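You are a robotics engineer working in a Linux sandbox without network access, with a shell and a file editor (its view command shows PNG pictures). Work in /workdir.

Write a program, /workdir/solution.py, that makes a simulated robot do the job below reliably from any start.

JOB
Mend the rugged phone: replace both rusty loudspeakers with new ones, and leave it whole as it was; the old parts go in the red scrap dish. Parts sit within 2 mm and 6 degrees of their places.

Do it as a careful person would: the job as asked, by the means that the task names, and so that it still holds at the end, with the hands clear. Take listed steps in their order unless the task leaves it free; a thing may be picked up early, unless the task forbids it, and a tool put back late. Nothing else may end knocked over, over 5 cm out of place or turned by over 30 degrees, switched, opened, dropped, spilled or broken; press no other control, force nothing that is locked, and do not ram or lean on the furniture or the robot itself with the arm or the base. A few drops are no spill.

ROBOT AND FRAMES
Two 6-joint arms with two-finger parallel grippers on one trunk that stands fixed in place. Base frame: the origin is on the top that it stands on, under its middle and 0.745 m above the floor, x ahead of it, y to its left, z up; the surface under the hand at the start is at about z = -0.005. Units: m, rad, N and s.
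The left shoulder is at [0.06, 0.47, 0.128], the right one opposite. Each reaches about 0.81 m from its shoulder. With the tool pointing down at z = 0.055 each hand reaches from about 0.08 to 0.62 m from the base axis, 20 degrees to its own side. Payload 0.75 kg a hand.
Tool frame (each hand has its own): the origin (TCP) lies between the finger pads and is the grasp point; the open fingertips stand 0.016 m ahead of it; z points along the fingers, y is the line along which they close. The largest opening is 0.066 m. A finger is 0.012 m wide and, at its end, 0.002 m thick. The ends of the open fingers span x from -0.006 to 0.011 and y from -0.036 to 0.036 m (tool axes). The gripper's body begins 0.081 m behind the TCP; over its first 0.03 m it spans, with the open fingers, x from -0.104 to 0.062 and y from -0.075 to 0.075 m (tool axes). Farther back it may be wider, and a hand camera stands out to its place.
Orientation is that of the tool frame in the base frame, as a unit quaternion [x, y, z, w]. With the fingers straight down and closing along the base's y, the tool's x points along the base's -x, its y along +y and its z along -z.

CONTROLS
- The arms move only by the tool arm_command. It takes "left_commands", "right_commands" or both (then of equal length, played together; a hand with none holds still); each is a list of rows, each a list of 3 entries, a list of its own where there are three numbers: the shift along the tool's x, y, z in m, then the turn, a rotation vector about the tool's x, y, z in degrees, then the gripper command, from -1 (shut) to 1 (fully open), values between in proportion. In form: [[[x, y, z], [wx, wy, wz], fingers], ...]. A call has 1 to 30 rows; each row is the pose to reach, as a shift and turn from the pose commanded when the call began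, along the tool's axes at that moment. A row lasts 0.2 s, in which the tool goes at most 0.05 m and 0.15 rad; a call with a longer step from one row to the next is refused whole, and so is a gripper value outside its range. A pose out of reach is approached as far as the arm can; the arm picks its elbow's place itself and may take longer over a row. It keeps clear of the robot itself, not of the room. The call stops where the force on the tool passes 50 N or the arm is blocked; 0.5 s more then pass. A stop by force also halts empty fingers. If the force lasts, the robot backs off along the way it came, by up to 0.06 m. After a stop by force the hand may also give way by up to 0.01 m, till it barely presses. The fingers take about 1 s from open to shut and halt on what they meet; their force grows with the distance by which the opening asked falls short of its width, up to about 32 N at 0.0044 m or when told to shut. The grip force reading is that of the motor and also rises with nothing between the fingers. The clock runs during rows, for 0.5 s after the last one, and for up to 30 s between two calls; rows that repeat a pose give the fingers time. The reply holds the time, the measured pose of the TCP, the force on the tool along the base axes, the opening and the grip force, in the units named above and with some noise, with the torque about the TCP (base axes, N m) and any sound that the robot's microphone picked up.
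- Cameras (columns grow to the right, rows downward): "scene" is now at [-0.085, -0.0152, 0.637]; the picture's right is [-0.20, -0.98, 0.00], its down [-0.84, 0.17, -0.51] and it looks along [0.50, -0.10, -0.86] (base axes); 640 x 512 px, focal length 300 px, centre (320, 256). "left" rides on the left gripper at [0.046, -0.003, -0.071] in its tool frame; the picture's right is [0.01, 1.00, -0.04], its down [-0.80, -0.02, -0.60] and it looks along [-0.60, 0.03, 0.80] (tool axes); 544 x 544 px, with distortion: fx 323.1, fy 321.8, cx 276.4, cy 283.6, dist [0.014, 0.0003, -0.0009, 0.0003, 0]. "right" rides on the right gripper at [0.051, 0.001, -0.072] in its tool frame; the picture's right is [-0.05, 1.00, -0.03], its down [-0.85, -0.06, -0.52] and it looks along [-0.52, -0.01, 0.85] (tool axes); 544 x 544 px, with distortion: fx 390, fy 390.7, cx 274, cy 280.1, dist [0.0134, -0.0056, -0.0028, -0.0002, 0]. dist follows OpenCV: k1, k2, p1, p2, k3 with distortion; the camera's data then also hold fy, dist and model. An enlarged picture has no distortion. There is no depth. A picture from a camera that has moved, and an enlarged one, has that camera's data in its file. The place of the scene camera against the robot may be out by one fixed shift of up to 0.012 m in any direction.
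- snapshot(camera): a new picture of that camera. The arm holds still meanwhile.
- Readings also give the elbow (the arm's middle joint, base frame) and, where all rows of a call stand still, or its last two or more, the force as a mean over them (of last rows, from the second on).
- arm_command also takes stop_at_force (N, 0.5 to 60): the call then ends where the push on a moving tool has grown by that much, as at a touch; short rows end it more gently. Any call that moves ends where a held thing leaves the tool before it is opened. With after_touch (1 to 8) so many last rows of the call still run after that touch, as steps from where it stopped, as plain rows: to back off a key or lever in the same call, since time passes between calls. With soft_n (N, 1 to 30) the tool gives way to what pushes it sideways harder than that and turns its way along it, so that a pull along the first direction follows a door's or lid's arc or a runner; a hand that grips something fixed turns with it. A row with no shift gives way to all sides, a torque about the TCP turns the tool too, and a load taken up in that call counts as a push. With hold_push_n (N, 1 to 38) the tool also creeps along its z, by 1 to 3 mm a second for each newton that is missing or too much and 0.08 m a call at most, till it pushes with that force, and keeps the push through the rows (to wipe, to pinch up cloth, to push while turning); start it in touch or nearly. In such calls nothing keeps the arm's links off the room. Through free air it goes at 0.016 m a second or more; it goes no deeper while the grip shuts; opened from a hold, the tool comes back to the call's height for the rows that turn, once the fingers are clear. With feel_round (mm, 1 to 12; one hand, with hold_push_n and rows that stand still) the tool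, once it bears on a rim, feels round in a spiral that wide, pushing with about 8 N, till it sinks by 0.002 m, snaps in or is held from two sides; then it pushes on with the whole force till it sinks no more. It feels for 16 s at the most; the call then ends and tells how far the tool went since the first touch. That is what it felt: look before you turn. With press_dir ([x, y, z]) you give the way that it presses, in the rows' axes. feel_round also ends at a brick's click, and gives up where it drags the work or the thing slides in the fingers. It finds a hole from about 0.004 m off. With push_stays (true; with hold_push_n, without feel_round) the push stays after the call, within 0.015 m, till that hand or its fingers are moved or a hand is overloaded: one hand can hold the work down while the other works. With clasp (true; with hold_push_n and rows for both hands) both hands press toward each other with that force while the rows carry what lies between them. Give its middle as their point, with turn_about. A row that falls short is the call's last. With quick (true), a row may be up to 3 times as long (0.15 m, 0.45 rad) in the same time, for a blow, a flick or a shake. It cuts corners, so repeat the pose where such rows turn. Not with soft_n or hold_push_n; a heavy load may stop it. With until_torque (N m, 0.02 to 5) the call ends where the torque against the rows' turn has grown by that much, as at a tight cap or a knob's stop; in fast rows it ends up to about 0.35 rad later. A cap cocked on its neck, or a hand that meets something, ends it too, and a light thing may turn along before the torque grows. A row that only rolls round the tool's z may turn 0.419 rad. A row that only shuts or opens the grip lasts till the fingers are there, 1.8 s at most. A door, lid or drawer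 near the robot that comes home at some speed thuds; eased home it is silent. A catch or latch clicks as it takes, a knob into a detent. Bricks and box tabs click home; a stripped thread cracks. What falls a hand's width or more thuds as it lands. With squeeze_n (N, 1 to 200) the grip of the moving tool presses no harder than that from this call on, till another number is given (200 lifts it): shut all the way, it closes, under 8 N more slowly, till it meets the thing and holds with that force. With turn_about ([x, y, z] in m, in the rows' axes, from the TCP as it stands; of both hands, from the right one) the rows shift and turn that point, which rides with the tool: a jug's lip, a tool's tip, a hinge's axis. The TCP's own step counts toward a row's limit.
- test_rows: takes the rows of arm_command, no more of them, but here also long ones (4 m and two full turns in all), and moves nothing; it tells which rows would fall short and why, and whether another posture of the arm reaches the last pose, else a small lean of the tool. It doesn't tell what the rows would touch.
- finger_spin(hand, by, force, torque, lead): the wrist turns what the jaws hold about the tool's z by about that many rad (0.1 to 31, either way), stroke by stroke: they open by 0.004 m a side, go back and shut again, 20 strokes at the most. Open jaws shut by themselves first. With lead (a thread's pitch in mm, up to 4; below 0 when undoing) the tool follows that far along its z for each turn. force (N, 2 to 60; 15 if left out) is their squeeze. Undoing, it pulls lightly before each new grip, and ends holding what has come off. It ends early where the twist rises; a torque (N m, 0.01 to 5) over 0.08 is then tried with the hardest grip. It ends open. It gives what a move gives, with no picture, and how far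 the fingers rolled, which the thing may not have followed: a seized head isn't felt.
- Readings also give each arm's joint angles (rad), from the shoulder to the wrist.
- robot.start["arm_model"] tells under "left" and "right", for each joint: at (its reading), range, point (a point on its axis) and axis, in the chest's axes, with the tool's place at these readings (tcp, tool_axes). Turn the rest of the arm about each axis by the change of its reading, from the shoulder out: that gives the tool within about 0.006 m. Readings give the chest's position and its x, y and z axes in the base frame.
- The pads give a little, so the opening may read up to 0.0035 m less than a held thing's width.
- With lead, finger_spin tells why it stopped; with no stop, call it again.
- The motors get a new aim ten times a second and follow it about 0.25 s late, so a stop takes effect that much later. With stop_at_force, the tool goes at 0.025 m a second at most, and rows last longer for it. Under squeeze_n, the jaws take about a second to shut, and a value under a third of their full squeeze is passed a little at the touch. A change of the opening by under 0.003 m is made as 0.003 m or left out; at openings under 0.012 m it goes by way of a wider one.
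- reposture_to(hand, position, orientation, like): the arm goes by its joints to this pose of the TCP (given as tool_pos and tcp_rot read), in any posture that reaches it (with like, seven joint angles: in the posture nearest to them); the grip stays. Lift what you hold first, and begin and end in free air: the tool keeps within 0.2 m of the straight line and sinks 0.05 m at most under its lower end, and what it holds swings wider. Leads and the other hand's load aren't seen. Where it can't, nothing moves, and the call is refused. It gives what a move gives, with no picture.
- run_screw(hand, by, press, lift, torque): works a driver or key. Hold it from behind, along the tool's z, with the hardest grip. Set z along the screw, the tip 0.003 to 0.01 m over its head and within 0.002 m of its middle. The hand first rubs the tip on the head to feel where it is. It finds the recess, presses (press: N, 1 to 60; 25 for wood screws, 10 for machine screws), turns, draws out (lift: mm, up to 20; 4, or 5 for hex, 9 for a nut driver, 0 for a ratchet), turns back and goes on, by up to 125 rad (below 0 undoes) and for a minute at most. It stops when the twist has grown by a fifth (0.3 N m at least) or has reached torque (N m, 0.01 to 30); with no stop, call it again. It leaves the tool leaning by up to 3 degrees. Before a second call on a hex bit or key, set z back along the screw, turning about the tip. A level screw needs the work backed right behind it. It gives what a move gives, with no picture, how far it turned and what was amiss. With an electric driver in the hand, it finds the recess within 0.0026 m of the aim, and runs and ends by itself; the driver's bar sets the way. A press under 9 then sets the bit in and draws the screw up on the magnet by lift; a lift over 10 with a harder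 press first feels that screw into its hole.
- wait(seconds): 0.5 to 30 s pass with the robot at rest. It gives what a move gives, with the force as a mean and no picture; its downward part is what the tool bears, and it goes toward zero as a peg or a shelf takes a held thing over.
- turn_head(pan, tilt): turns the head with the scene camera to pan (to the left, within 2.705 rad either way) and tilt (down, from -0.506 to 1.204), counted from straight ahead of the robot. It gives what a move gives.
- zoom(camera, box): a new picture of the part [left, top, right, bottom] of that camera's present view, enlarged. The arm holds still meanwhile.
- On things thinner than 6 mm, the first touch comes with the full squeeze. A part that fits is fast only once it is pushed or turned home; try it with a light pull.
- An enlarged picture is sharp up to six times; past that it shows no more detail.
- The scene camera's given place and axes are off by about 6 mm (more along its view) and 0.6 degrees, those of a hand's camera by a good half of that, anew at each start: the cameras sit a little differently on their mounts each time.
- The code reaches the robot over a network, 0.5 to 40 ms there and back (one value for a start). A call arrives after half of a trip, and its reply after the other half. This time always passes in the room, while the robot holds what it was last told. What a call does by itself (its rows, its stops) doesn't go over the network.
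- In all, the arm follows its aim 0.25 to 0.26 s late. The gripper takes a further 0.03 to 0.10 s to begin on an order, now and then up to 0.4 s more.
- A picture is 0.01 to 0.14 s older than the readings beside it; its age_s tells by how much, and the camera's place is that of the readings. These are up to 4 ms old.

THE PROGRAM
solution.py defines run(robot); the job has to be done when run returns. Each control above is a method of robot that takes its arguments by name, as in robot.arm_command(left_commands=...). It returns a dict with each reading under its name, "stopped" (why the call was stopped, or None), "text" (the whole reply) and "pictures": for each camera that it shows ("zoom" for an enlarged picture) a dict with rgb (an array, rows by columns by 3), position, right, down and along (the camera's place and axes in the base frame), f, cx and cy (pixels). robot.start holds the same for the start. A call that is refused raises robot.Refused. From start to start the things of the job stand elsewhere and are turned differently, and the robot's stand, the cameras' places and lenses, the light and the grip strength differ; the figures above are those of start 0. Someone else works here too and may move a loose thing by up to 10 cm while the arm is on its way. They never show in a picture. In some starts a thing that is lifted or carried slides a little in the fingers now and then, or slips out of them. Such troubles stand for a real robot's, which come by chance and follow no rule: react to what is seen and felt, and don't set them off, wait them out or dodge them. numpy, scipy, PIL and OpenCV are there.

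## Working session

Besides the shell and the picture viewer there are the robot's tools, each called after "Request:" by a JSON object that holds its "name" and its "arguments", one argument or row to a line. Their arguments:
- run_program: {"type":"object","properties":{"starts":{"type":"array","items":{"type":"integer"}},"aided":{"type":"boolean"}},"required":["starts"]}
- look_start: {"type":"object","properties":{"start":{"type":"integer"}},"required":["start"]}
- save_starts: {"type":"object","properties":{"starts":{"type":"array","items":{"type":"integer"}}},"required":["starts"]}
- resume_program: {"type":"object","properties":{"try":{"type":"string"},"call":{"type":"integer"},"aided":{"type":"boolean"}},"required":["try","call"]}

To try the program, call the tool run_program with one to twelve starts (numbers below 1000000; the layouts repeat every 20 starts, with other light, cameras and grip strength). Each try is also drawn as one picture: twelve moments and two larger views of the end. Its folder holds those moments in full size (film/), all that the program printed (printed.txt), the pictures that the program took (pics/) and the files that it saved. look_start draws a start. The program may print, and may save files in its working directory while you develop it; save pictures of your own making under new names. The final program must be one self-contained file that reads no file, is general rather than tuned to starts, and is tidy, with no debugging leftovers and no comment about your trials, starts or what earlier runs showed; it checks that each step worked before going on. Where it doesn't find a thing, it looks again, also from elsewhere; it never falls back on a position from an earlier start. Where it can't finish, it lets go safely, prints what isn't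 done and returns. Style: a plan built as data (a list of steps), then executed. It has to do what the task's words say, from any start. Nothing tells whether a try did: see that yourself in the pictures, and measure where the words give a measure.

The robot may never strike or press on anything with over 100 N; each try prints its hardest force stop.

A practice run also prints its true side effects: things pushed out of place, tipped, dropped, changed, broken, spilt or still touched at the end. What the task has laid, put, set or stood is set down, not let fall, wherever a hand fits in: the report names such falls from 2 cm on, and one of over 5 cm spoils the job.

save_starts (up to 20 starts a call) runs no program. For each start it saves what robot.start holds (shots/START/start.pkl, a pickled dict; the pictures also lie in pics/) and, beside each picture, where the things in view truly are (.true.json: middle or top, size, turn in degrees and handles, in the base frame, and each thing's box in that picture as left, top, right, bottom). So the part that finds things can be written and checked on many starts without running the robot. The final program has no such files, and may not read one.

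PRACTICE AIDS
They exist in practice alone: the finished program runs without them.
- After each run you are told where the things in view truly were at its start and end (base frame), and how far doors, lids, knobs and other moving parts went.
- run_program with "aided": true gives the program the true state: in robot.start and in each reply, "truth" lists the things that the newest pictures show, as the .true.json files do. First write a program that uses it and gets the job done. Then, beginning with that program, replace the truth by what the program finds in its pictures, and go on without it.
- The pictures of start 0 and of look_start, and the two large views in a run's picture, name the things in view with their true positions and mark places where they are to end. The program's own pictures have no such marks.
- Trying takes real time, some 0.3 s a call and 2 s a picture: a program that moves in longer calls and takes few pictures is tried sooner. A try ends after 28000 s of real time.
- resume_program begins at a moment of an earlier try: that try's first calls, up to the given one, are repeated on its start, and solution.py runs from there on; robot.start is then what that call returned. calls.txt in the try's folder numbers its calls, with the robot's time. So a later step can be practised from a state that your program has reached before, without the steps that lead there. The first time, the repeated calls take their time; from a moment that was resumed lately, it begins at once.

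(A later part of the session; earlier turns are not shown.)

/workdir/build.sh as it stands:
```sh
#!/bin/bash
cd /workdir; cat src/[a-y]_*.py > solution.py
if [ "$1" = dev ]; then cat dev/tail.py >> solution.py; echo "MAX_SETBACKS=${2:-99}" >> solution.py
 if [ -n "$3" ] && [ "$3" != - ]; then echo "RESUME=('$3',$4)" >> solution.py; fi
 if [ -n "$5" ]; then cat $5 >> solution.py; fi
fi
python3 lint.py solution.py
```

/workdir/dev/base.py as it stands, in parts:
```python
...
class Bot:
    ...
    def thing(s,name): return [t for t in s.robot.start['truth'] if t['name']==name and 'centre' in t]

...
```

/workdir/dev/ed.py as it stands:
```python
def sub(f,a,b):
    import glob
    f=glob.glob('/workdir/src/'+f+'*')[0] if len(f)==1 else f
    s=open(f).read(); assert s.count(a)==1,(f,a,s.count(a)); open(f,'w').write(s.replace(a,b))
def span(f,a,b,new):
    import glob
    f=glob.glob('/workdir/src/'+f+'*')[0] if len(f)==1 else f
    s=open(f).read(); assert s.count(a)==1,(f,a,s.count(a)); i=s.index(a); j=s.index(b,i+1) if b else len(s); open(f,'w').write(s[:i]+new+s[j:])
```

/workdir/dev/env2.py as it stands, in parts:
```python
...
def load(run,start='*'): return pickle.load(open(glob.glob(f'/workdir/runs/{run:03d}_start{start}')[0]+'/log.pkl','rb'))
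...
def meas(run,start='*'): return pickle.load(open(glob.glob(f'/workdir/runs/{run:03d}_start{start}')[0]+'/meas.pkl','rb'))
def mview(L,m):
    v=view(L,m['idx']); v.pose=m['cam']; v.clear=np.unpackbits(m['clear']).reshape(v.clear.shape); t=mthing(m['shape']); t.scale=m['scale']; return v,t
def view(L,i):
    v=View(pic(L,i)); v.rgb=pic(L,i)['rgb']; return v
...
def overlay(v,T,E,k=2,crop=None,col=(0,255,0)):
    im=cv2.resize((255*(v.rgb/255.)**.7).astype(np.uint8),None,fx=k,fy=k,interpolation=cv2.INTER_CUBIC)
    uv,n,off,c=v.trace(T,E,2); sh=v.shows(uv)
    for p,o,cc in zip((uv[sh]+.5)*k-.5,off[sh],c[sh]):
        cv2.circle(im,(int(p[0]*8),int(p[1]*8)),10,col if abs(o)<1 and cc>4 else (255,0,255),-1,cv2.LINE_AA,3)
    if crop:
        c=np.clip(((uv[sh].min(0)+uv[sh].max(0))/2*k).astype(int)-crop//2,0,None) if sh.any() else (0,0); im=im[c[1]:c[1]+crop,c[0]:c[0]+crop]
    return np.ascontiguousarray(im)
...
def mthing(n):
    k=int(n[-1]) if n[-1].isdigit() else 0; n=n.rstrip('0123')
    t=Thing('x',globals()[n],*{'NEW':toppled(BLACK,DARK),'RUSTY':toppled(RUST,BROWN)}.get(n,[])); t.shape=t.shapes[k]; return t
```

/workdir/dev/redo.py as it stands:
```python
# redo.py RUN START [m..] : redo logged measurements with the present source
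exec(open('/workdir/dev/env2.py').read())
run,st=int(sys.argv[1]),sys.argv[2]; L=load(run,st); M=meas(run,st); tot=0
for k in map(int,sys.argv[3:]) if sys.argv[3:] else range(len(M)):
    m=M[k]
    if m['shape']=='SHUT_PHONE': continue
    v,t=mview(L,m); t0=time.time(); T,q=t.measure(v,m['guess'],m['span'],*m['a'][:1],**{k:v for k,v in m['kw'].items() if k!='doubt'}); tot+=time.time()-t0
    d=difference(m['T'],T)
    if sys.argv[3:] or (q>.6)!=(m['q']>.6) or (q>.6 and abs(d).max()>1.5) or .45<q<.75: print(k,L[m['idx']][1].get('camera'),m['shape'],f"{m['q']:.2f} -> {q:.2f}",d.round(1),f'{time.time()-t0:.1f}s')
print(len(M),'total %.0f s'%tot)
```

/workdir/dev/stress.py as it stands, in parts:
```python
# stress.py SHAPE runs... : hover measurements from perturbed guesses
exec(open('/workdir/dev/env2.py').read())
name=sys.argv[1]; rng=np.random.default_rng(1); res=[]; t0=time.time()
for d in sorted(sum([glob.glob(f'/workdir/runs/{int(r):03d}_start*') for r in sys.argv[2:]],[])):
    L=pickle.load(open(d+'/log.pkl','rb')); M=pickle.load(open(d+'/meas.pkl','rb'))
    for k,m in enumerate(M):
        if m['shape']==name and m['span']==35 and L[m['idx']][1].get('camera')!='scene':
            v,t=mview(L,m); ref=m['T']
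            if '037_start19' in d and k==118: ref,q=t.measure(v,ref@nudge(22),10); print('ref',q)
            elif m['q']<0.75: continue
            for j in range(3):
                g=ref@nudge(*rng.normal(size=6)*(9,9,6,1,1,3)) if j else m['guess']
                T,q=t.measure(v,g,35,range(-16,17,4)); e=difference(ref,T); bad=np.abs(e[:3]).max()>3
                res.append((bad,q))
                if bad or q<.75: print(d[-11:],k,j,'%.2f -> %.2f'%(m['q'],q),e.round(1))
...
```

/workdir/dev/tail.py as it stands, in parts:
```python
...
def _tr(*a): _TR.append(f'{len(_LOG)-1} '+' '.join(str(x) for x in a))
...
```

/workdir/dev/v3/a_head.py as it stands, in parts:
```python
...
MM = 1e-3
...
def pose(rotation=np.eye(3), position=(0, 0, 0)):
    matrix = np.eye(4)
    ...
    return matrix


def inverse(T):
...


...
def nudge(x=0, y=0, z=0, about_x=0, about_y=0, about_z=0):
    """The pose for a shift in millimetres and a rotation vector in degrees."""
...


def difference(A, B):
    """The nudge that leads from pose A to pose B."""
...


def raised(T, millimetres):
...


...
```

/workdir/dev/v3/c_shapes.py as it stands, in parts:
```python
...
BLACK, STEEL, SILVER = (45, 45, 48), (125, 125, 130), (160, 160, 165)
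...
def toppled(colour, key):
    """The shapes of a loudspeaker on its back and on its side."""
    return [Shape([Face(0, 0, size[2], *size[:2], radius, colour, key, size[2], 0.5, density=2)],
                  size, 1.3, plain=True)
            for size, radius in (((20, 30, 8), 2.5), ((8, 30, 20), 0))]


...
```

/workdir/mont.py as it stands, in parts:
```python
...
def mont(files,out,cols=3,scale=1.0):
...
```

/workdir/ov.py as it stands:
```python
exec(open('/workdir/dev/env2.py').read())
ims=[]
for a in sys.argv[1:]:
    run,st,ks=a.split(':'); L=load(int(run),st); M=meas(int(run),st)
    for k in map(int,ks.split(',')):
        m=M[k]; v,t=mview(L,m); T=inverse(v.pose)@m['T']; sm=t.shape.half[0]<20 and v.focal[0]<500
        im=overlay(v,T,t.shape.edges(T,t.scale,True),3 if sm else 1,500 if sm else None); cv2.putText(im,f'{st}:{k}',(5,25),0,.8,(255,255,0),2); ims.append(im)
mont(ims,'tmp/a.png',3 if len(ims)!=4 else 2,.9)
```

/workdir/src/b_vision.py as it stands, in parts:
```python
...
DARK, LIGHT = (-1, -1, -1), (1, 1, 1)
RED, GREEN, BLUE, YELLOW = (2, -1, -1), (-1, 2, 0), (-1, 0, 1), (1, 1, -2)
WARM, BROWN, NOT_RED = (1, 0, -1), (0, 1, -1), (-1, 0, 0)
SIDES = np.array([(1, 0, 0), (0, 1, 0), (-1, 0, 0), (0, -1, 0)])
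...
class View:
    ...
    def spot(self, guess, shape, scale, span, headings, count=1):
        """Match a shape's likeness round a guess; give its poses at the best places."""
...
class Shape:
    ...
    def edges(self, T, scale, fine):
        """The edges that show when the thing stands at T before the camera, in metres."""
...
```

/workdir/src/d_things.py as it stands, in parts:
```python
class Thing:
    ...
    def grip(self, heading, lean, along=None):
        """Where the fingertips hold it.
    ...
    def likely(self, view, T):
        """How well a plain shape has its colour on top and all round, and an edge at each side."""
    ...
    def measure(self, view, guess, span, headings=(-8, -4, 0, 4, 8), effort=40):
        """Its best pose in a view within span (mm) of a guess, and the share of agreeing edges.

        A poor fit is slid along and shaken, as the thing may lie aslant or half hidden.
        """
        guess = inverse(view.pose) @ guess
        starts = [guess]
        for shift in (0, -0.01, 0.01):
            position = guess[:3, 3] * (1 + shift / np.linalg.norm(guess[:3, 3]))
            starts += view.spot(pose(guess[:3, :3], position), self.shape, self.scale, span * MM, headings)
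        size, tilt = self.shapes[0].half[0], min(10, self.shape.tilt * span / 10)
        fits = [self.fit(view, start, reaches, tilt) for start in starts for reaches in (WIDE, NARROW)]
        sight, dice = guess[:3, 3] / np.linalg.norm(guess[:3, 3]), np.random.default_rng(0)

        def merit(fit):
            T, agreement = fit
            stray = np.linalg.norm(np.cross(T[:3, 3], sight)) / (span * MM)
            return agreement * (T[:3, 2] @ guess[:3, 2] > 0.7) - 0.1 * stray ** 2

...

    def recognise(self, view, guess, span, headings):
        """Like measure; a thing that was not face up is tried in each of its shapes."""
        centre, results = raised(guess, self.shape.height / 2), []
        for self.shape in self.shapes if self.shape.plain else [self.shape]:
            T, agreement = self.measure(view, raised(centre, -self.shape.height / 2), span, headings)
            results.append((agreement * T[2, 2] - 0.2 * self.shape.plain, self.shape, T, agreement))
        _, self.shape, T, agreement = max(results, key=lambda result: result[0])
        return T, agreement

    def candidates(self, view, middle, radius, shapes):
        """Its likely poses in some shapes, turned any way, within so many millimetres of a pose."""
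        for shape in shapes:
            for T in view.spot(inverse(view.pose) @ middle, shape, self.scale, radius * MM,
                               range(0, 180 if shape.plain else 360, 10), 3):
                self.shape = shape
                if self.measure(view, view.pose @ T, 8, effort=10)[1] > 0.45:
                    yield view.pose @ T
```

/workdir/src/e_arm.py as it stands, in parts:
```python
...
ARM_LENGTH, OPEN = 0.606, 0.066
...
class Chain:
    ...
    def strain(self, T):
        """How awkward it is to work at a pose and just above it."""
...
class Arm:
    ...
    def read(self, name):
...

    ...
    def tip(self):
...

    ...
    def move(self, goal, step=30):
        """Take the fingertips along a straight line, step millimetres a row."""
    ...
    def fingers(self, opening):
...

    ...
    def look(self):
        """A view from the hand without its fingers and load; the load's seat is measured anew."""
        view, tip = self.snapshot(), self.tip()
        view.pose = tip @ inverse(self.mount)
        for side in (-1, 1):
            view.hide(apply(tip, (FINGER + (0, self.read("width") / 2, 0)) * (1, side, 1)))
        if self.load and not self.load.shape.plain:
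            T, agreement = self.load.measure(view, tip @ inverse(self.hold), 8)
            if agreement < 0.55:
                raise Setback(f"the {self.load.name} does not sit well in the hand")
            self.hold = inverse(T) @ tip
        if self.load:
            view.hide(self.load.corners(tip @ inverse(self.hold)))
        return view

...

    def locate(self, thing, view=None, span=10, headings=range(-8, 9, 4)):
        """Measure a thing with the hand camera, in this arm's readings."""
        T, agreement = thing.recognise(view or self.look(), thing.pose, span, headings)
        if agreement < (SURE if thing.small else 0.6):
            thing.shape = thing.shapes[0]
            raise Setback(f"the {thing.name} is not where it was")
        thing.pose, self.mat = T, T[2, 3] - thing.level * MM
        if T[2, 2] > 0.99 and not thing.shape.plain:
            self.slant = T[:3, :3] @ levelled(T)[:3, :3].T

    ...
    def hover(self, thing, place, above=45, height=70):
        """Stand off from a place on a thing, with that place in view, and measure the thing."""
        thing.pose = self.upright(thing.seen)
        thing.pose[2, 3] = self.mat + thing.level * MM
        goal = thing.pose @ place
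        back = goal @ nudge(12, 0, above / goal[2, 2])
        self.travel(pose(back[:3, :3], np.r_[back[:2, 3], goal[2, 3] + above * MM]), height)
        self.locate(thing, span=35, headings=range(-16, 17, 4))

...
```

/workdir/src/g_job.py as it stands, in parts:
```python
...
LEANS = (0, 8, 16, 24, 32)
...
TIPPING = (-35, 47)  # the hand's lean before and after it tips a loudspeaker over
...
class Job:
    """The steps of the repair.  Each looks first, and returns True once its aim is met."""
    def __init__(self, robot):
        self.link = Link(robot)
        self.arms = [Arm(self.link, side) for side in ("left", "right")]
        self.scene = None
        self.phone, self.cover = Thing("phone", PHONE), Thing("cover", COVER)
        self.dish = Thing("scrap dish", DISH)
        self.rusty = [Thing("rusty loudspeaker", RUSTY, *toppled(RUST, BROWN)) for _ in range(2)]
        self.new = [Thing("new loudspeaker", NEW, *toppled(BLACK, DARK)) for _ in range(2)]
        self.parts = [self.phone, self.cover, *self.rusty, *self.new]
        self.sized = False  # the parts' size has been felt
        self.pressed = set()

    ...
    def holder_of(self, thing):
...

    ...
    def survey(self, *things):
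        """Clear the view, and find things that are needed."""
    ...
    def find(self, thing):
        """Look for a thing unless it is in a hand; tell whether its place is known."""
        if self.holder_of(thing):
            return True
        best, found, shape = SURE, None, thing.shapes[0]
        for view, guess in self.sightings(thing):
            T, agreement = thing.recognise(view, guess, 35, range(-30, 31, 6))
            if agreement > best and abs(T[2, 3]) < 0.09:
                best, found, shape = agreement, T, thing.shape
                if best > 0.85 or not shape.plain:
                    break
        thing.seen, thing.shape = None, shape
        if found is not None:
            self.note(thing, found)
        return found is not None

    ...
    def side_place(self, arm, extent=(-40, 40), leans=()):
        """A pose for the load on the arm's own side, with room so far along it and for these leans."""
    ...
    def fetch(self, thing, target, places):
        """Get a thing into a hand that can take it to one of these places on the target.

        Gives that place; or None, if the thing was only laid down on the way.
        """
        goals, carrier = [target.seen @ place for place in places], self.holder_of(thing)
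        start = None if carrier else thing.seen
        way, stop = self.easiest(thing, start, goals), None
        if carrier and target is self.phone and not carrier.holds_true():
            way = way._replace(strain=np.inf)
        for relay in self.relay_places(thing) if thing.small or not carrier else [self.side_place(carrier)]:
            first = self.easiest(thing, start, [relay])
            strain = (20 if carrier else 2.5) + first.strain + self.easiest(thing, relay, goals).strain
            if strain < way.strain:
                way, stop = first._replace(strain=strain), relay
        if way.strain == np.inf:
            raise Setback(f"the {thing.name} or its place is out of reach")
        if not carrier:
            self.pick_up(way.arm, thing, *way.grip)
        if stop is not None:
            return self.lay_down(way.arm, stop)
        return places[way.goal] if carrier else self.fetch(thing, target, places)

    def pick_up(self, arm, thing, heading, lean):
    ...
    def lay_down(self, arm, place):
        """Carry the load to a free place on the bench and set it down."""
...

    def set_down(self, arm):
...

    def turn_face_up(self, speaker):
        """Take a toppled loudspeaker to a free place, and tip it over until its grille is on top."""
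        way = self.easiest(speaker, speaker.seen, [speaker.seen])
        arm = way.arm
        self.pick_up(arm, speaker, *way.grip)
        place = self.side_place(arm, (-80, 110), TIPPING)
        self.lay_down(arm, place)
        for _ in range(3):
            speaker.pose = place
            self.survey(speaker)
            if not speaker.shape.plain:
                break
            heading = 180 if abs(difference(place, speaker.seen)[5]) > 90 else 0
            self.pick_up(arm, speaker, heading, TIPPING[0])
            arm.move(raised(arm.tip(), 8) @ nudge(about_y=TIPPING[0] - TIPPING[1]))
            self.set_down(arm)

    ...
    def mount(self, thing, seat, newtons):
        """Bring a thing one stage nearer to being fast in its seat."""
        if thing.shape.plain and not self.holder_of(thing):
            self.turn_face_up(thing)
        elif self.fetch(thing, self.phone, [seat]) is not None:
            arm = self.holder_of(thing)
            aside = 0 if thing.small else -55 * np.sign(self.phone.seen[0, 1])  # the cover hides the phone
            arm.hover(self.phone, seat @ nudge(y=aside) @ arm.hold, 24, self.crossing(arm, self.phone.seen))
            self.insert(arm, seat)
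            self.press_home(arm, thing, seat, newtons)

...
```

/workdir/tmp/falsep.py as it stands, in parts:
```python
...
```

Request:
{"name": "run_program", "arguments": {
  "starts": [37,28,42],
  "aided": true
}}

```text
start 37: the program ran to its end; ended at 483 s after 487 calls; force stops 0; side effects: none; picture: runs/040_start37/film.png
truly, at the start (base frame, m): clamped rugged phone middle [0.284, 0.069, 0.018], turned -75.0 degrees; new loudspeaker middle [0.273, -0.14, 0.013], turned 83.0 degrees; new loudspeaker middle [0.197, -0.138, 0.013], turned 92.0 degrees; phone back cover middle [0.284, 0.069, 0.032], turned -75.0 degrees; red scrap dish top [0.123, -0.111, 0.006], turned 88.0 degrees; rugged phone leaflet middle [0.497, -0.081, 0.118], turned -94.0 degrees; phone job board middle [0.245, 0.004, 0.003], turned -92.0 degrees; red scrap dish middle [0.123, -0.111, 0.009], turned 88.0 degrees
truly, at the end (base frame, m): clamped rugged phone middle [0.284, 0.069, 0.018], turned -75.0 degrees; rugged phone battery middle [0.281, 0.081, 0.03], turned -75.0 degrees; new loudspeaker middle [0.272, 0.113, 0.03], turned -75.0 degrees; new loudspeaker middle [0.291, -0.404, 0.005], turned -47.0 degrees; phone back cover middle [0.311, 0.387, 0.001], turned 38.0 degrees; rusty loudspeaker middle [0.12, -0.134, 0.01], turned -93.0 degrees; rusty loudspeaker middle [0.122, -0.107, 0.01], turned 87.0 degrees; red scrap dish top [0.123, -0.114, 0.006], turned 87.0 degrees; wrapped phone middle [0.199, -0.774, 0.004], turned -6.0 degrees; red scrap dish middle [0.123, -0.114, 0.009], turned 87.0 degrees; lead box middle [0.042, -0.709, 0.006], turned -2.0 degrees; rugged phone leaflet middle [0.497, -0.081, 0.118], turned -94.0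 degrees; phone job board middle [0.245, 0.004, 0.003], turned -92.0 degrees
truly, parts that move: teal mailer left inner wall turns from 90 (shut) to 0 (open) degrees: 0 at the start, 0 to 0 on the way, 0 at the end; teal mailer left back ear turns from 90 (shut) to 0 (open) degrees: 0 at the start, 0 to 0 on the way, 0 at the end
Setback: the new loudspeaker is not where it was.
Setback: the new loudspeaker is not where it was.
Setback: the new loudspeaker is not where it was.
Setback: the new loudspeaker is not where it was.
Setback: the new loudspeaker is not where it was.
Setback: the new loudspeaker is not where it was.
aborted

start 28: the program ran to its end; ended at 473 s after 513 calls; force stops 0; side effects: none; picture: runs/040_start28/film.png
truly, at the start (base frame, m): clamped rugged phone middle [0.273, 0.105, 0.021], turned -99.0 degrees; new loudspeaker middle [0.207, -0.123, 0.016], turned -109.0 degrees; new loudspeaker middle [0.138, -0.105, 0.016], turned -100.0 degrees; phone back cover middle [0.273, 0.105, 0.036], turned -99.0 degrees; red scrap dish top [0.176, -0.195, 0.009], turned -119.0 degrees; rugged phone leaflet middle [0.455, -0.052, 0.125], turned -99.0 degrees; red scrap dish middle [0.176, -0.195, 0.013], turned -119.0 degrees; phone job board middle [0.21, 0.014, 0.006], turned -104.0 degrees
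truly, at the end (base frame, m): clamped rugged phone middle [0.273, 0.105, 0.021], turned -99.0 degrees; phone back cover middle [0.273, 0.105, 0.036], turned -99.0 degrees; rusty loudspeaker middle [0.168, -0.208, 0.013], turned -119.0 degrees; rusty loudspeaker middle [0.184, -0.174, 0.013], turned 61.0 degrees; red scrap dish top [0.176, -0.195, 0.009], turned -119.0 degrees; red scrap dish middle [0.176, -0.195, 0.013], turned -119.0 degrees
truly, parts that move: teal mailer left lid wing turns from 90 (shut) to 0 (open) degrees: 0 at the start, 0 to 0 on the way, 0 at the end
Setback: the hand does not come to rest at the new loudspeaker.
Setback: the cover is not where it was.
The phone is mended.

start 42: the program ran to its end; ended at 521 s after 536 calls; force stops 0; side effects: none; picture: runs/040_start42/film.png
truly, at the start (base frame, m): clamped rugged phone middle [0.25, 0.103, 0.022], turned -88.0 degrees; new loudspeaker middle [0.319, -0.108, 0.017], turned -86.0 degrees; new loudspeaker middle [0.25, -0.119, 0.017], turned -77.0 degrees; phone back cover middle [0.25, 0.103, 0.038], turned -88.0 degrees; red scrap dish top [0.303, -0.205, 0.009], turned 104.0 degrees; red scrap dish middle [0.303, -0.205, 0.013], turned 104.0 degrees; rugged phone leaflet middle [0.521, 0.105, 0.122], turned -81.0 degrees; phone job board middle [0.269, 0.018, 0.006], turned -81.0 degrees
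truly, at the end (base frame, m): clamped rugged phone middle [0.25, 0.101, 0.022], turned -88.0 degrees; phone back cover middle [0.25, 0.101, 0.038], turned -88.0 degrees; rusty loudspeaker middle [0.286, -0.21, 0.014], turned -166.0 degrees; rusty loudspeaker middle [0.315, -0.201, 0.014], turned 14.0 degrees; red scrap dish top [0.303, -0.206, 0.009], turned 104.0 degrees; lead box middle [0.165, -0.688, 0.01], turned 38.0 degrees; wrapped phone middle [0.346, -0.717, 0.008], turned 4.0 degrees; red scrap dish middle [0.303, -0.206, 0.013], turned 104.0 degrees; teal mailer left inner wall middle [0.181, -0.766, 0.001], turned to 0.0 degrees (shut 90.0, open 0.0); teal mailer left wall top middle [0.184, -0.797, 0.001], turned to 0.0 degrees (shut 90.0, open 0.0); teal mailer left back ear middle [0.271, -0.827, 0.001], turned to 0.0 degrees (shut 90.0, open 0.0); teal mailer left outer wall middle [0.187, -0.828, 0.001], turned to -0.0 degrees (shut 90.0, open 0.0); teal mailer left lid wing middle [0.358, -0.827, 0.001], turned to 0.0 degrees (shut 90.0, open 0.0); rugged phone leaflet middle [0.521, 0.105, 0.122], turned -81.0 degrees
truly, parts that move: teal mailer left inner wall turns from 90 (shut) to 0 (open) degrees: 0 at the start, 0 to 0 on the way, 0 at the end; teal mailer left wall top turns from 90 (shut) to 0 (open) degrees: 0 at the start, 0 to 0 on the way, 0 at the end; teal mailer left back ear turns from 90 (shut) to 0 (open) degrees: 0 at the start, 0 to 0 on the way, 0 at the end; teal mailer left outer wall turns from 90 (shut) to 0 (open) degrees: -0 at the start, -0 to -0 on the way, -0 at the end; teal mailer left lid wing turns from 90 (shut) to 0 (open) degrees: 0 at the start, 0 to 0 on the way, 0 at the end; teal mailer left front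 ear turns from 90 (shut) to 0 (open) degrees: -0 at the start, -0 to -0 on the way, -0 at the end
Setback: the fingers missed the new loudspeaker.
The phone is mended.
```

```bash
cd /workdir && for s in 37 28 42; do echo "=== $s"; W=150 ./tr 40 $s pick_up | sed '/SETBACK/q' | tail -28; done; echo; W=150 ./tr 40 37 | tail -22
```

```text
=== 37
25 m10 right NEW 0.97 [0.4 0 0 -0.3 -0.1 -0.3]
30 settle 4 [0.2 0.6 0.2] [0.1 -0.2 -0.2]
31 m11 right NEW 0.96 [-0.4 -0.3 0.1 0.1 0.5 0.1]
32 grasp w 0.0281 of 29.9 hold [-1. 0.1 -0.2 0.2 -0.7 -0.1] head 0 lean 0 q [1.2 0.2 2. 0 0.9 -0.5]
34 m12 right NEW 0.99 [0 -0.2 -0.3 0.1 0.1 0.1]
34 - lay_down right 
51 lower 36.7/3 34.7/2 33.2/2 31.7/2 29.8/2 27.9/2 25.5/3 24.1/1 20.9/2 19.2/1 16.9/2 15.4/4 15.3/15
58 m13 scene NEW 1.0 [17.8 -9.9 -0.7 -0.3 -1.6 -1.5]
58 - pick_up right new loudspeaker 0 -35
62 m14 right NEW 0.94 [-20.5 12.8 -11.9 1.5 -2.9 1.2]
65 m15 right NEW 0.98 [1.3 -0.5 -0.5 -0.5 1.5 0 ]
67 settle 1 [0.6 0.5 1.2] [-0.3 0.1 0 ]
68 m16 right NEW 0.91 [-0.2 -0.2 0.3 0.5 0.6 -0.2]
78 settle 9 [-0.3 0.2 1.4] [-0.1 0.2 0.2]
81 m17 right NEW 0.92 [0.1 0.1 0.4 -0.2 0.5 -0.1]
93 settle 12 [0 0.2 1.2] [-0.2 0.1 -0.1]
96 m18 right NEW 0.87 [0.2 -0.1 0 0.1 0.2 0 ]
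106 settle 10 [0.4 0.4 1.1] [0 0.3 0.1]
109 m19 right NEW 0.89 [-0.1 0 -0.1 -0.7 -0.6 0.2]
118 settle 9 [-1.1 0.7 1.2] [0.1 0.3 -0.2]
119 m20 right NEW 0.9 [-0.1 0 0.2 1.5 0.2 -0.2]
120 grasp w 0.0281 of 29.9 hold [1.5 -0.2 -0.1 1.5 0 0.4] head 0 lean -35 q [-0.1 0.2 2.3 0.4 1.2 0.4]
122 m21 right NEW 0.89 [0.1 -0.5 0.3 -0.6 -1. 0.4]
130 lower 26.6/2 25.1/1 22.6/4 20.3/2 18.2/2 17.2/11 17.1/15
138 m22 scene NEW 0.97 [19.3 -1.2 -1.1 -1.5 3.5 -2.9]
138 - pick_up right new loudspeaker 0 -35
142 m23 right NEW 0.46 [-20.7 14.2 10.2 9.2 -38.8 -5.9]
142 SETBACK the new loudspeaker is not where it was
=== 28
16 - pick_up right new loudspeaker 180 0
19 m8 right NEW 1.0 [-1.2 -13.4 4.6 0.4 -1.7 2.7]
22 m9 right NEW 1.0 [-0.9 1. 1.1 -0.1 0.1 0 ]
23 settle 0 [0.9 -0.2 1.7] [0.1 0.1 0.2]
24 m10 right NEW 1.0 [-0.1 0.3 0.7 0.3 -0.1 0 ]
28 settle 3 [0 -0.7 0.5] [ 0.3 0.4 0 ]
29 m11 right NEW 1.0 [-0.4 0.1 0.2 -0.2 -0.1 -0.1]
29 settle 0 [-0.2 -1. 0.3] [0.6 0.2 -0.1]
30 m12 right NEW 1.0 [-0.3 0 0 0 0.1 0.1]
31 grasp w 0.029 of 30.9 hold [1.4 -0.1 -0.3 0.5 0.3 -0.1] head 180 lean 0 q [ 1.2 0.3 1.9 0 1. -0.1]
33 m13 right NEW 1.0 [0.8 0.2 -0.1 0 -0.1 0 ]
33 - lay_down right 
49 lower 37.8/3 36.8/3 35.3/2 32.6/2 31.1/2 29.0/2 27.3/2 24.5/2 22.2/2 20.7/2 18.4/4 18.4/9 17.8/18
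56 m14 scene NEW 1.0 [22.3 0.5 -6.1 0.3 -1.1 -2.8]
56 - pick_up right new loudspeaker 0 -35
60 m15 right NEW 0.76 [-21.4 1.2 -5.6 -6.6 -0.6 5.8]
63 m16 right NEW 0.97 [1.7 2.2 -2.3 7.6 2.6 -2.7]
65 settle 1 [0.6 0.2 1.1] [0 0.2 0.3]
66 m17 right NEW 0.97 [-0.1 0.7 0.8 1.1 1.3 0.1]
75 settle 8 [-2. -0.1 1.6] [0.3 0.4 0.1]
78 m18 right NEW 0.97 [-0.1 0.4 0.2 -0.6 0.1 0 ]
90 settle 12 [-1.7 0.2 1.5] [0.2 0.5 -0.2]
93 m19 right NEW 0.97 [-0.1 0 -0.1 0.5 0 0 ]
100 settle 7 [-0.3 -0.3 1.6] [0 0.2 -0.2]
103 m20 right NEW 0.97 [0.1 -0.2 0 -0.4 0.3 -0.1]
112 settle 9 [1. -0.2 1.5] [-0.2 0 0.1]
115 m21 right NEW 0.97 [0.1 0.1 0 0.2 -0.1 0 ]
115 SETBACK the hand does not come to rest at the new loudspeaker
=== 42
23 - pick_up right new loudspeaker 180 0
26 m18 right NEW 1.0 [-2.4 -9. 14.5 0.3 -0.6 -2.9]
29 m19 right NEW 1.0 [-0.2 -1. -0.2 -0.2 0.5 0.1]
30 settle 0 [0.5 -0.4 1.1] [0.1 0.1 0.1]
31 m20 right NEW 1.0 [-0.1 -0.1 -0.2 -0.2 -0.2 0.1]
33 settle 1 [-0.3 -0.5 0.4] [-0.2 0.2 0.2]
34 m21 right NEW 1.0 [-0.2 -0.3 -0.2 0.1 -0.1 -0.2]
36 SETBACK the fingers missed the new loudspeaker

461 - pick_up right new loudspeaker 0 16
464 m112 right NEW 0.36 [-4.1 10.2 -29.1 3.8 18.3 6.4]
464 SETBACK the new loudspeaker is not where it was
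466 == fit_speaker 2
470 m113 scene PHONE 0.95 [-1.2 -10.4 17.3 0.3 -0.6 0 ]
471 m114 scene NEW 0.97 [-12.4 0 6.8 -1.5 3.7 0 ]
472 m115 scene NEW 0.96 [0.1 -12.5 20 -0.4 -0.4 0 ]
472 seat_error [-1.2 -0.4 0 0 0 0 ]
472 seat_error [67.4 0.4 0 0 0 -180 ]
472 - pick_up right new loudspeaker 90 8
475 m116 right NEW 0.23 [-9.6 -3.4 -0.2 -31.8 30.2 -4.9]
475 SETBACK the new loudspeaker is not where it was
477 == fit_speaker 2
481 m117 scene PHONE 0.94 [-1.2 -10.3 17.2 0.3 -0.6 0 ]
482 m118 scene NEW 0.97 [-11. 0.1 5.7 -1.5 3.6 0.1]
483 m119 scene NEW 0.96 [0.1 -12.5 20 -0.4 -0.4 0 ]
483 seat_error [-1.2 -0.4 0 0 0 0 ]
483 seat_error [67.4 0.4 0 0 0 180 ]
483 - pick_up right new loudspeaker 180 8
487 m120 right NEW 0.44 [-13.7 5.8 6.7 -9.9 -30.4 16. ]
487 SETBACK the new loudspeaker is not where it was
487 ['mount', 'fetch', 'pick_up', 'grasp', 'hover', 'locate', '_s']
```

```bash
cd /workdir && python3 ov.py 40:37:20,22,23,112 40:28:21 40:42:21; W=150 ./tr 40 42 | head -22; python3 - <<'E'
exec(open('dev/env2.py').read())
L=load(40,42); print([(i,L[i][2].get('right_width')) for i in range(27,38)])
E
```

```text
0 == get_ready
3 calibrate True [-7.9 -7.1 103.9]
5 calibrate True [6. -4.3 99.1]
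9 c0 scene COVER 0.93 [5.5 -50.1 80 -0.1 -0.4 1.8]
10 m1 scene COVER 0.61 [1.3 6.1 -8. 12.6 -2.8 0.6]
10 c2 scene COVER 0.4 [-9.3 -12.1 -18.1 1.7 -7.6 -4.5]
10 c3 scene COVER 0.18 [6.3 1.2 16.3 -2.3 3.4 -39.5]
10 - peer 
13 c4 left COVER 0.44 [1.7 1.9 0.6 -1.7 -1.8 0.8]
13 c5 left COVER 0.13 [-0.5 1.1 -6.5 0 0 0.1]
13 c6 left COVER 0.0 [0 0 0 0 0 -0.]
13 - peer 
16 c7 right COVER 1.0 [54.8 -17.8 40.2 0 -0.8 -0.9]
16 m8 right COVER 1.0 [54.9 -17.8 40.3 0.3 -0.8 -0.9]
16 resize 1.0267
17 c9 scene DISH 1.0 [24.6 -23. -39.3 0.2 0.3 3.6]
18 m10 scene DISH 1.0 [38.8 -34.3 -62.9 0.6 0.4 3.6]
19 c11 scene NEW 0.98 [-9. -15.8 30.3 3.7 -0.4 2.9]
20 m12 scene NEW 0.96 [-13.2 -23.4 43.9 0.9 -0.5 2.6]
21 c13 scene NEW 0.1 [-1.6 -4.2 -0.5 34.5 -22.1 -10.1]
21 c14 scene NEW 0.25 [-1.2 4.6 -1.2 18.4 2. 7.6]
21 c15 scene NEW 0.0 [0 0 0 0 0 4.]
[(27, 0.041), (28, 0.041), (29, None), (30, 0.041), (31, None), (32, 0.041), (33, 0.041), (34, None), (35, 0.0), (36, 0.0407), (37, 0.0407)]
```

View /workdir/tmp/a.png

```text
The path /workdir/tmp/a.png does not exist. Please provide a valid path.
```

View /workdir/tmp/a.png

```text
The path /workdir/tmp/a.png does not exist. Please provide a valid path.
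```

```bash
cd /workdir && python3 ov.py 40:37:20,22,23 40:42:21,1,0
```

```text
(no output)
```

View /workdir/tmp/a.png

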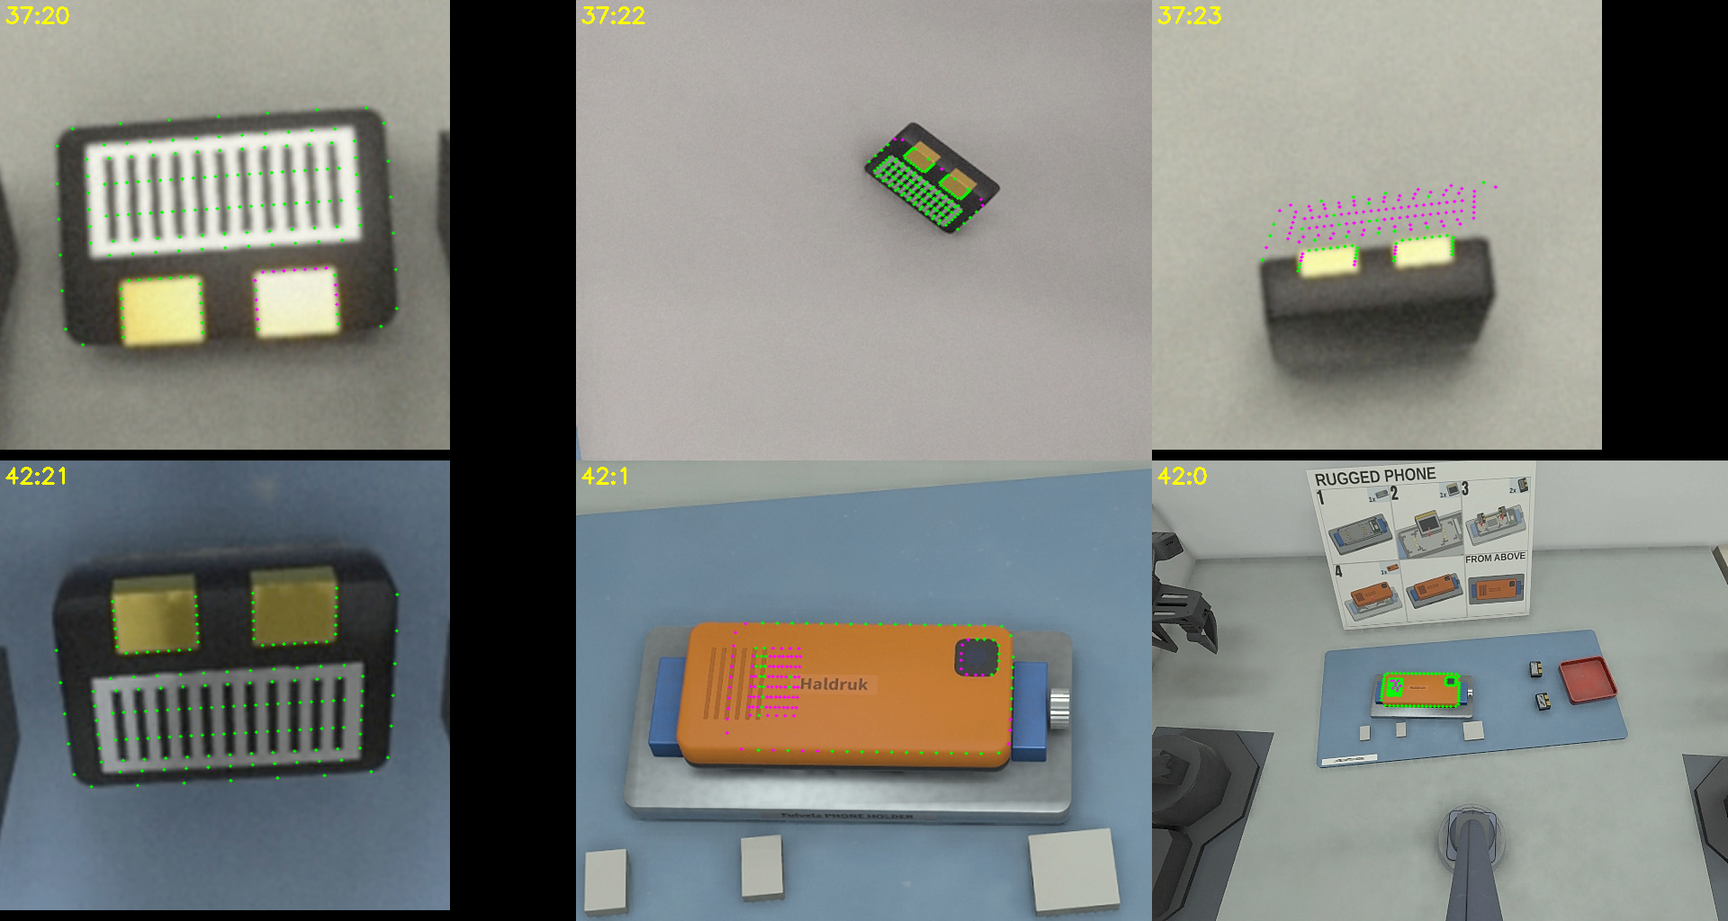

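```bash
cd /workdir && cat > tmp/e.py <<'E'
exec(open('dev/ed.py').read())
sub('d','''        for shift in (0, -0.01, 0.01):
            position = guess[:3, 3] * (1 + shift / np.linalg.norm(guess[:3, 3]))
            starts += view.spot(pose(guess[:3, :3], position), self.shape, self.scale, span * MM, headings)
''','''        for position in np.outer((1, 0.93, 1.07), guess[:3, 3]):
            starts += view.spot(pose(guess[:3, :3], position), self.shape, self.scale, span * MM, headings)
''')
span('d','    def recognise','    def candidates','''    def recognise(self, view, guess, span, headings, anyhow):
        """Like measure; a thing that may lie anyhow is tried in each of its shapes."""
        centre, results = raised(guess, self.shape.height / 2), []
        for self.shape in self.shapes if anyhow else [self.shape]:
            T, agreement = self.measure(view, raised(centre, -self.shape.height / 2), span, headings)
            results.append((agreement * T[2, 2] - 0.2 * self.shape.plain, self.shape, T, agreement))
            if results[-1][0] > 0.8:
                break
        _, self.shape, T, agreement = max(results, key=lambda result: result[0])
        return T, agreement

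''')
span('e','    def locate','        if agreement <','''    def locate(self, thing, view=None, widely=False):
        """Measure a thing with the hand camera, in this arm's readings."""
        span, headings = (35, range(-16, 17, 4)) if widely else (10, range(-8, 9, 4))
        T, agreement = thing.recognise(view or self.look(), thing.pose, span, headings, widely)
''')
sub('e','self.locate(thing, span=35, headings=range(-16, 17, 4))','self.locate(thing, widely=True)')
sub('g','range(-30, 31, 6))','range(-30, 31, 6), thing.shape.plain)')
sub('g','''        start = None if carrier else thing.seen
''','''        if carrier and target is self.phone and thing.shape.plain:
            return self.turn_face_up(carrier)
        start = None if carrier else thing.seen
''')
span('g','    def turn_face_up','    # Steps','''    def turn_face_up(self, arm):
        """Take a toppled loudspeaker to a free place, and tip it over until its grille is on top."""
        speaker, place = arm.load, self.side_place(arm, (-80, 110), TIPPING)
        self.lay_down(arm, place)
        for _ in range(3):
            self.survey(speaker)
            heading = 180 if abs(difference(place, speaker.seen)[5]) > 90 else 0
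            arm.fingers(OPEN)
            arm.hover(speaker, speaker.grip(heading, 0))
            if not speaker.shape.plain:
                break
            self.pick_up(arm, speaker, heading, TIPPING[0])
            arm.move(raised(arm.tip(), 8) @ nudge(about_y=TIPPING[0] - TIPPING[1]))
            self.set_down(arm)
            speaker.pose = place

''')
sub('g','''        if thing.shape.plain and not self.holder_of(thing):
            self.turn_face_up(thing)
        elif self.fetch''','''        if self.fetch''')
E
python3 tmp/e.py
cat > tmp/exp.py <<'E'
_op=Job.scrap
def _first(self,count):
    if not _state.get('toppled'):
        _state['toppled']=True
        n=1+int(abs(self.dish.seen[0,3])*1e4)%3
        sp=self.new[0]; arm=self.arms[1]; self.survey(sp)
        way=min(((arm.chain.strain(sp.seen@sp.grip(h,l)),h,l) for h in (0,180) for l in LEANS))
        self.pick_up(arm,sp,*way[1:]); place=self.side_place(arm,(-80,110),TIPPING); self.lay_down(arm,place)
        for _ in range(n):
            sp.pose=place; self.survey(sp)
            heading = 180 if abs(difference(place, sp.seen)[5]) > 90 else 0
            self.pick_up(arm, sp, heading, TIPPING[0])
            arm.move(raised(arm.tip(), 8) @ nudge(about_y=TIPPING[0] - TIPPING[1]))
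            self.set_down(arm)
        sp.pose=place@nudge(30,20,about_z=70); sp.shape=sp.shapes[0]
        print('toppled',n); _tr('TOPPLED')
    return _op(self,count)
Job.scrap=_first
E
./build.sh dev 6 - 0 tmp/exp.py; python3 dev/redo.py 40 42 1;  python3 dev/stress.py NEW 37; python3 dev/stress.py RUSTY 37;  python3 dev/stress.py PHONE 37; for s in 14 23; do python3 dev/redo.py 37 $s | cut -c1-120; done; python3 - <<'E'
exec(open('dev/env2.py').read())
L=load(40,37); M=meas(40,37)
for k,m in enumerate(M):
    if m['shape']=='NEW' and m['q']<.6 and m['span']==35 and L[m['idx']][1].get('camera')!='scene':
        v,t=mview(L,m); T,q=t.recognise(v,m['guess'],35,range(-16,17,4),True); print(k,t.shapes.index(t.shape),q,T[:3,3],T[2,2])
E
```

```text
1 scene COVER 0.61 -> 1.00 [  8.6 -36.2  99.  -12.1   3.    1.4] 0.3s
166 total 0 s
57 bad 0.0 good q pct [0.96 0.96 0.99] 0.1 s each
57 bad 0.0 good q pct [0.92 0.95 1.  ] 0.1 s each
ref 1.0
037_start19 126 2 0.96 -> 0.67 [-6.   0.4  0.6  0.2 -2.8  1.4]
63 bad 1.0 good q pct [0.76 0.87 0.96] 0.5 s each
2 scene DISH 0.77 -> 0.98 [  6.3 -21.1 -26.1   1.3  -0.5  -0.3] 0.1s
3 scene DISH 0.98 -> 0.96 [  8.1 -19.8 -22.8   6.4  -1.8   1.4] 0.1s
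4 scene NEW 0.98 -> 0.98 [-1.2 -1.9  3.5 -0.6  0.1 -0.1] 0.1s
5 scene NEW 0.96 -> 0.97 [ 3.4  5.7 -9.9  1.5 -0.4  0.1] 0.1s
9 scene NEW 0.97 -> 0.97 [ 0.8  2.3 -3.2  0.5 -0.   0. ] 0.1s
10 scene NEW 0.96 -> 0.96 [-1.7 -5.   6.8 -0.8  0.3 -0.1] 0.1s
24 scene RUSTY 1.00 -> 1.00 [ 0.4 -4.8  6.2 -0.9 -0.1 -0. ] 0.2s
25 scene RUSTY 1.00 -> 1.00 [ 0.3  5.4  7.1  1.   0.1 -0.1] 0.1s
35 scene RUSTY 1.00 -> 1.00 [-0.2  2.1 -2.7  0.4  0.1  0. ] 0.1s
36 scene RUSTY 1.00 -> 1.00 [-2.2  5.2  7.2  1.   0.1  0.1] 0.1s
38 scene DISH 0.96 -> 0.95 [-1.4  8.2  4.4 -9.9  3.5 -2.6] 0.1s
39 scene RUSTY 1.00 -> 1.00 [-0.1  1.3 -1.7  0.2  0.1  0.1] 0.1s
40 scene RUSTY 1.00 -> 1.00 [-1.   2.2  3.2  0.5 -0.1  0.1] 0.1s
50 scene RUSTY 1.00 -> 1.00 [ 1.6 -4.6  6.5 -0.9 -0.1  0.1] 0.1s
51 scene RUSTY 1.00 -> 1.00 [-0.9  2.   2.9  0.5 -0.1  0.1] 0.1s
53 scene NEW 0.96 -> 0.96 [-1.5 -2.5  4.4 -0.7  0.2 -0.1] 0.1s
54 scene NEW 0.96 -> 0.96 [-1.6 -4.6  6.3 -0.8  0.2 -0.1] 0.1s
73 scene NEW 0.99 -> 0.99 [ 0.4 -4.7  6.2 -0.8 -0.1  0. ] 0.1s
76 scene NEW 0.98 -> 0.99 [ 0.4 -5.2  6.9 -0.9 -0.2 -0.1] 0.2s
94 scene NEW 0.98 -> 0.98 [ 0.3  4.1  5.4  0.7  0.1 -0.1] 0.1s
95 scene NEW 0.98 -> 0.99 [ 0.1 -1.2  1.6 -0.2 -0.1  0. ] 0.1s
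106 right PHONE 0.98 -> 1.00 [ 2.4 -0.2  0.4  0.   0.5  0.2] 0.1s
161 total 24 s
2 scene DISH 1.00 -> 0.98 [ 0.1 -1.5  2.  -0.2 -0.  -0. ] 0.1s
3 scene DISH 0.89 -> 0.91 [ 0.1 -3.6 -0.3  9.  -1.1 -0.8] 0.1s
4 scene NEW 0.96 -> 0.97 [ 1.   1.9 -3.9  0.7 -0.3  0.1] 0.1s
5 scene NEW 0.96 -> 0.96 [-1.2 -2.6  5.2 -0.9  0.3 -0. ] 0.2s
9 scene NEW 0.96 -> 0.98 [  4.9  19.1 -31.    5.2  -0.7   0.2] 0.1s
10 scene NEW 0.96 -> 0.96 [-0.3 -1.2  1.8 -0.3  0.  -0. ] 0.1s
35 scene DISH 0.91 -> 0.89 [ 0.2 -4.8  1.   8.7 -1.2 -0.9] 0.2s
37 scene RUSTY 1.00 -> 1.00 [-2.1 -0.6  3.4 -0.5  0.3 -0.1] 0.1s
40 scene RUSTY 1.00 -> 1.00 [ 0.1 -1.1  1.6 -0.3 -0.   0. ] 0.1s
41 scene RUSTY 1.00 -> 1.00 [-2.  -0.6  3.2 -0.4  0.3 -0. ] 0.1s
49 scene RUSTY 1.00 -> 1.00 [-0.3 -3.4  6.5 -1.1  0.1  0. ] 0.1s
61 scene RUSTY 1.00 -> 1.00 [-1.5 -0.5  2.7 -0.3  0.5  0. ] 0.1s
65 scene NEW 0.96 -> 0.96 [ 0.3  1.2 -1.8  0.3  0.   0. ] 0.1s
90 scene NEW 0.98 -> 0.99 [ 0.3 -3.6  5.4 -0.8 -0.1  0. ] 0.1s
93 scene NEW 0.98 -> 0.98 [ 0.2 -3.4  5.1 -0.8  0.   0. ] 0.1s
100 scene NEW 1.00 -> 1.00 [ 0.8 -0.   1.7  0.  -0.2  0. ] 0.1s
108 scene NEW 1.00 -> 1.00 [ 2.2  2.   5.4  1.2 -0.1 -0.2] 0.1s
109 scene NEW 0.98 -> 0.99 [ 0.3 -3.5  5.3 -0.8 -0.1 -0. ] 0.1s
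118 scene NEW 1.00 -> 1.00 [ 1.4  1.2  3.4  0.7 -0.2 -0.1] 0.1s
119 scene NEW 0.99 -> 0.99 [ 0.3 -3.4  5.1 -0.7 -0.   0. ] 0.1s
128 scene NEW 1.00 -> 1.00 [ 1.3  1.1  3.2  0.6 -0.1 -0.1] 0.1s
129 scene NEW 0.98 -> 0.98 [ 0.3 -3.5  5.2 -0.8 -0.1  0. ] 0.1s
152 scene NEW 0.98 -> 0.98 [ 0.3  3.3  4.9  0.7 -0.  -0. ] 0.1s
153 scene NEW 0.99 -> 0.99 [ 0.3 -3.3  5.  -0.8 -0.   0. ] 0.1s
175 total 25 s
23 0 0.4835676230570013 [ 0.29 -0.4   0.  ] 0.8398466373133772
76 0 0.023004244755471248 [0.18 0.06 0.01] 0.9907202290401597
104 2 0.9333333333333333 [ 0.29 -0.41 -0.01] 0.9357352252810234
108 2 0.7294343925392293 [ 0.28 -0.4  -0.02] 0.9729928988043799
112 2 1.0 [ 0.29 -0.41 -0.01] 0.9995457220952414
116 2 0.7326436258266482 [ 0.29 -0.4  -0.01] 0.9958403570732266
120 2 0.6808807610015031 [ 0.29 -0.4  -0.01] 0.9796064032477058
```

```bash
cd /workdir && sed -i 's/abs(T\[2, 3\]) < 0.09/abs(T[2, 3]) < 0.12/' src/g_job.py; cat > tmp/q.py <<'E'
exec(open('dev/env2.py').read())
L=load(40,37); M=meas(40,37); ims=[]
for k in (23,104,108,116,120,22):
    m=M[k]; v,t=mview(L,m); t.shape=t.shapes[2]; T,q=t.measure(v,raised(m['guess'],-6),35,range(-16,17,4)); T=inverse(v.pose)@T
    print(k,q,t.likely(v,T),difference(m['guess'],v.pose@T)); im=overlay(v,T,t.shape.edges(T,t.scale,True),2,400); ims.append(im)
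mont(ims,'tmp/a.png',3,.8)
E
python3 tmp/q.py
```

```text
23 0.5939680053799447 0.7016464156156376 [-20.36  10.85 -15.26 -15.89  -3.22   8.84]
104 0.9333333333333333 0.9333333333333333 [ -7.94   9.65 -15.41   0.14 -20.87   2.58]
108 0.7294343925392293 0.8185874848849106 [-23.91  10.45 -24.02 -11.66   6.21   9.34]
116 0.7326436258266482 0.8043152848153108 [-18.56  13.14 -18.28   1.19   4.89   3.02]
120 0.6808807610015031 0.8043152848153108 [-19.14  11.43 -15.05   3.73  10.79   1.1 ]
22 1.0 1.0 [28.36 -1.25 -7.51  0.37 -0.76 -1.03]
```

View /workdir/tmp/a.png

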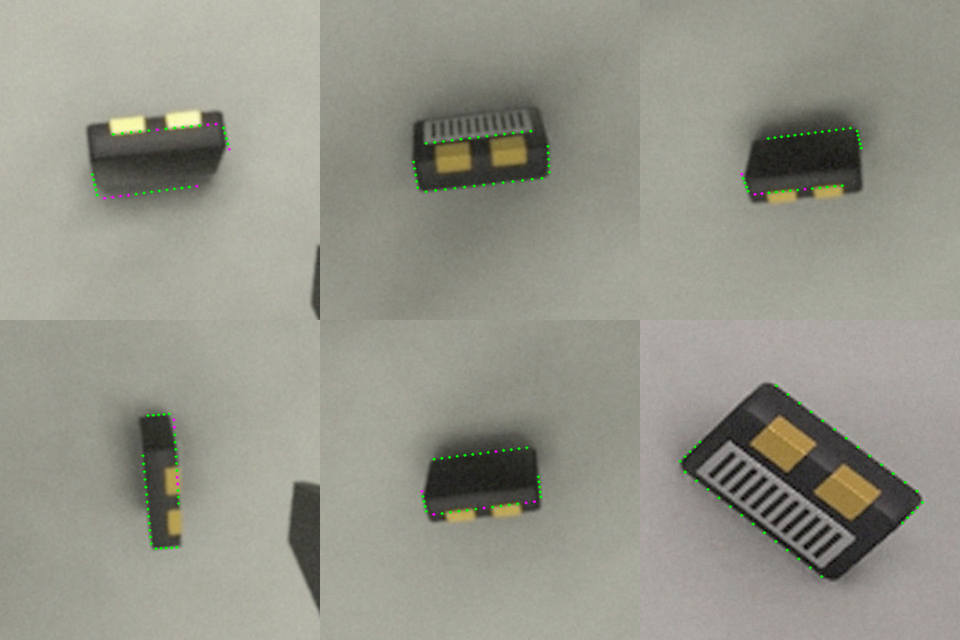

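```bash
cd /workdir && cat > tmp/e.py <<'E'
exec(open('dev/ed.py').read())
sub('c','''                  size, 1.3, plain=True)
            for size, radius in (((20, 30, 8), 2.5), ((8, 30, 20), 0))]''','''                  size, 1.3, tilt=tilt, plain=True)
            for size, radius, tilt in (((20, 30, 8), 2.5, 4), ((8, 30, 20), 0, 0.1))]''')
sub('b','WARM, BROWN, NOT_RED = (1, 0, -1), (0, 1, -1), (-1, 0, 0)','WARM, BROWN, NOT_RED, NOT_BLUE = (1, 0, -1), (0, 1, -1), (-1, 0, 0), (0, 0, -1)')
sub('g','toppled(BLACK, DARK)','toppled(BLACK, NOT_BLUE)')
E
python3 tmp/e.py; sed -i 's/toppled(BLACK,DARK)/toppled(BLACK,NOT_BLUE)/' dev/env2.py tmp/falsep.py; python3 tmp/falsep.py | grep -v '\[\]'; python3 tmp/q.py
```

```text
35 11 [(0.67, 'n', 1, 389)]
35 7 [(0.51, 'n', 2, 10), (0.21, 'n', 1, 12)]
35 8 [(0.7, 'n', 1, 378), (0.67, 'n', 1, 316), (0.52, 'n', 1, 10)]
35 9 [(0.45, 'n', 1, 369)]
36 6 [(0.67, 'n', 1, 461)]
32 3 [(0.99, 'r', 1, 136), (0.78, 'r', 1, 134), (0.66, 'r', 1, 140), (0.66, 'r', 1, 138)]
23 0.5662125252065173 0.7060180868538658 [-17.21  12.28  -4.49  -0.77   1.21   2.15]
104 1.0 1.0 [-15.06   9.42 -15.29  -0.     0.13   2.81]
108 0.8999999999999999 0.8999999999999999 [-18.65  10.84 -15.6    0.81  -0.58   3.08]
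116 0.8999999999999999 0.8999999999999999 [-17.39  13.12 -18.47   0.26   0.21   2.76]
120 0.8666666666666666 0.8666666666666666 [-19.15  10.65 -15.77   0.29   0.13   2.68]
22 1.0 1.0 [29.42 -1.34 -8.77  0.13 -0.11 -1.24]
```

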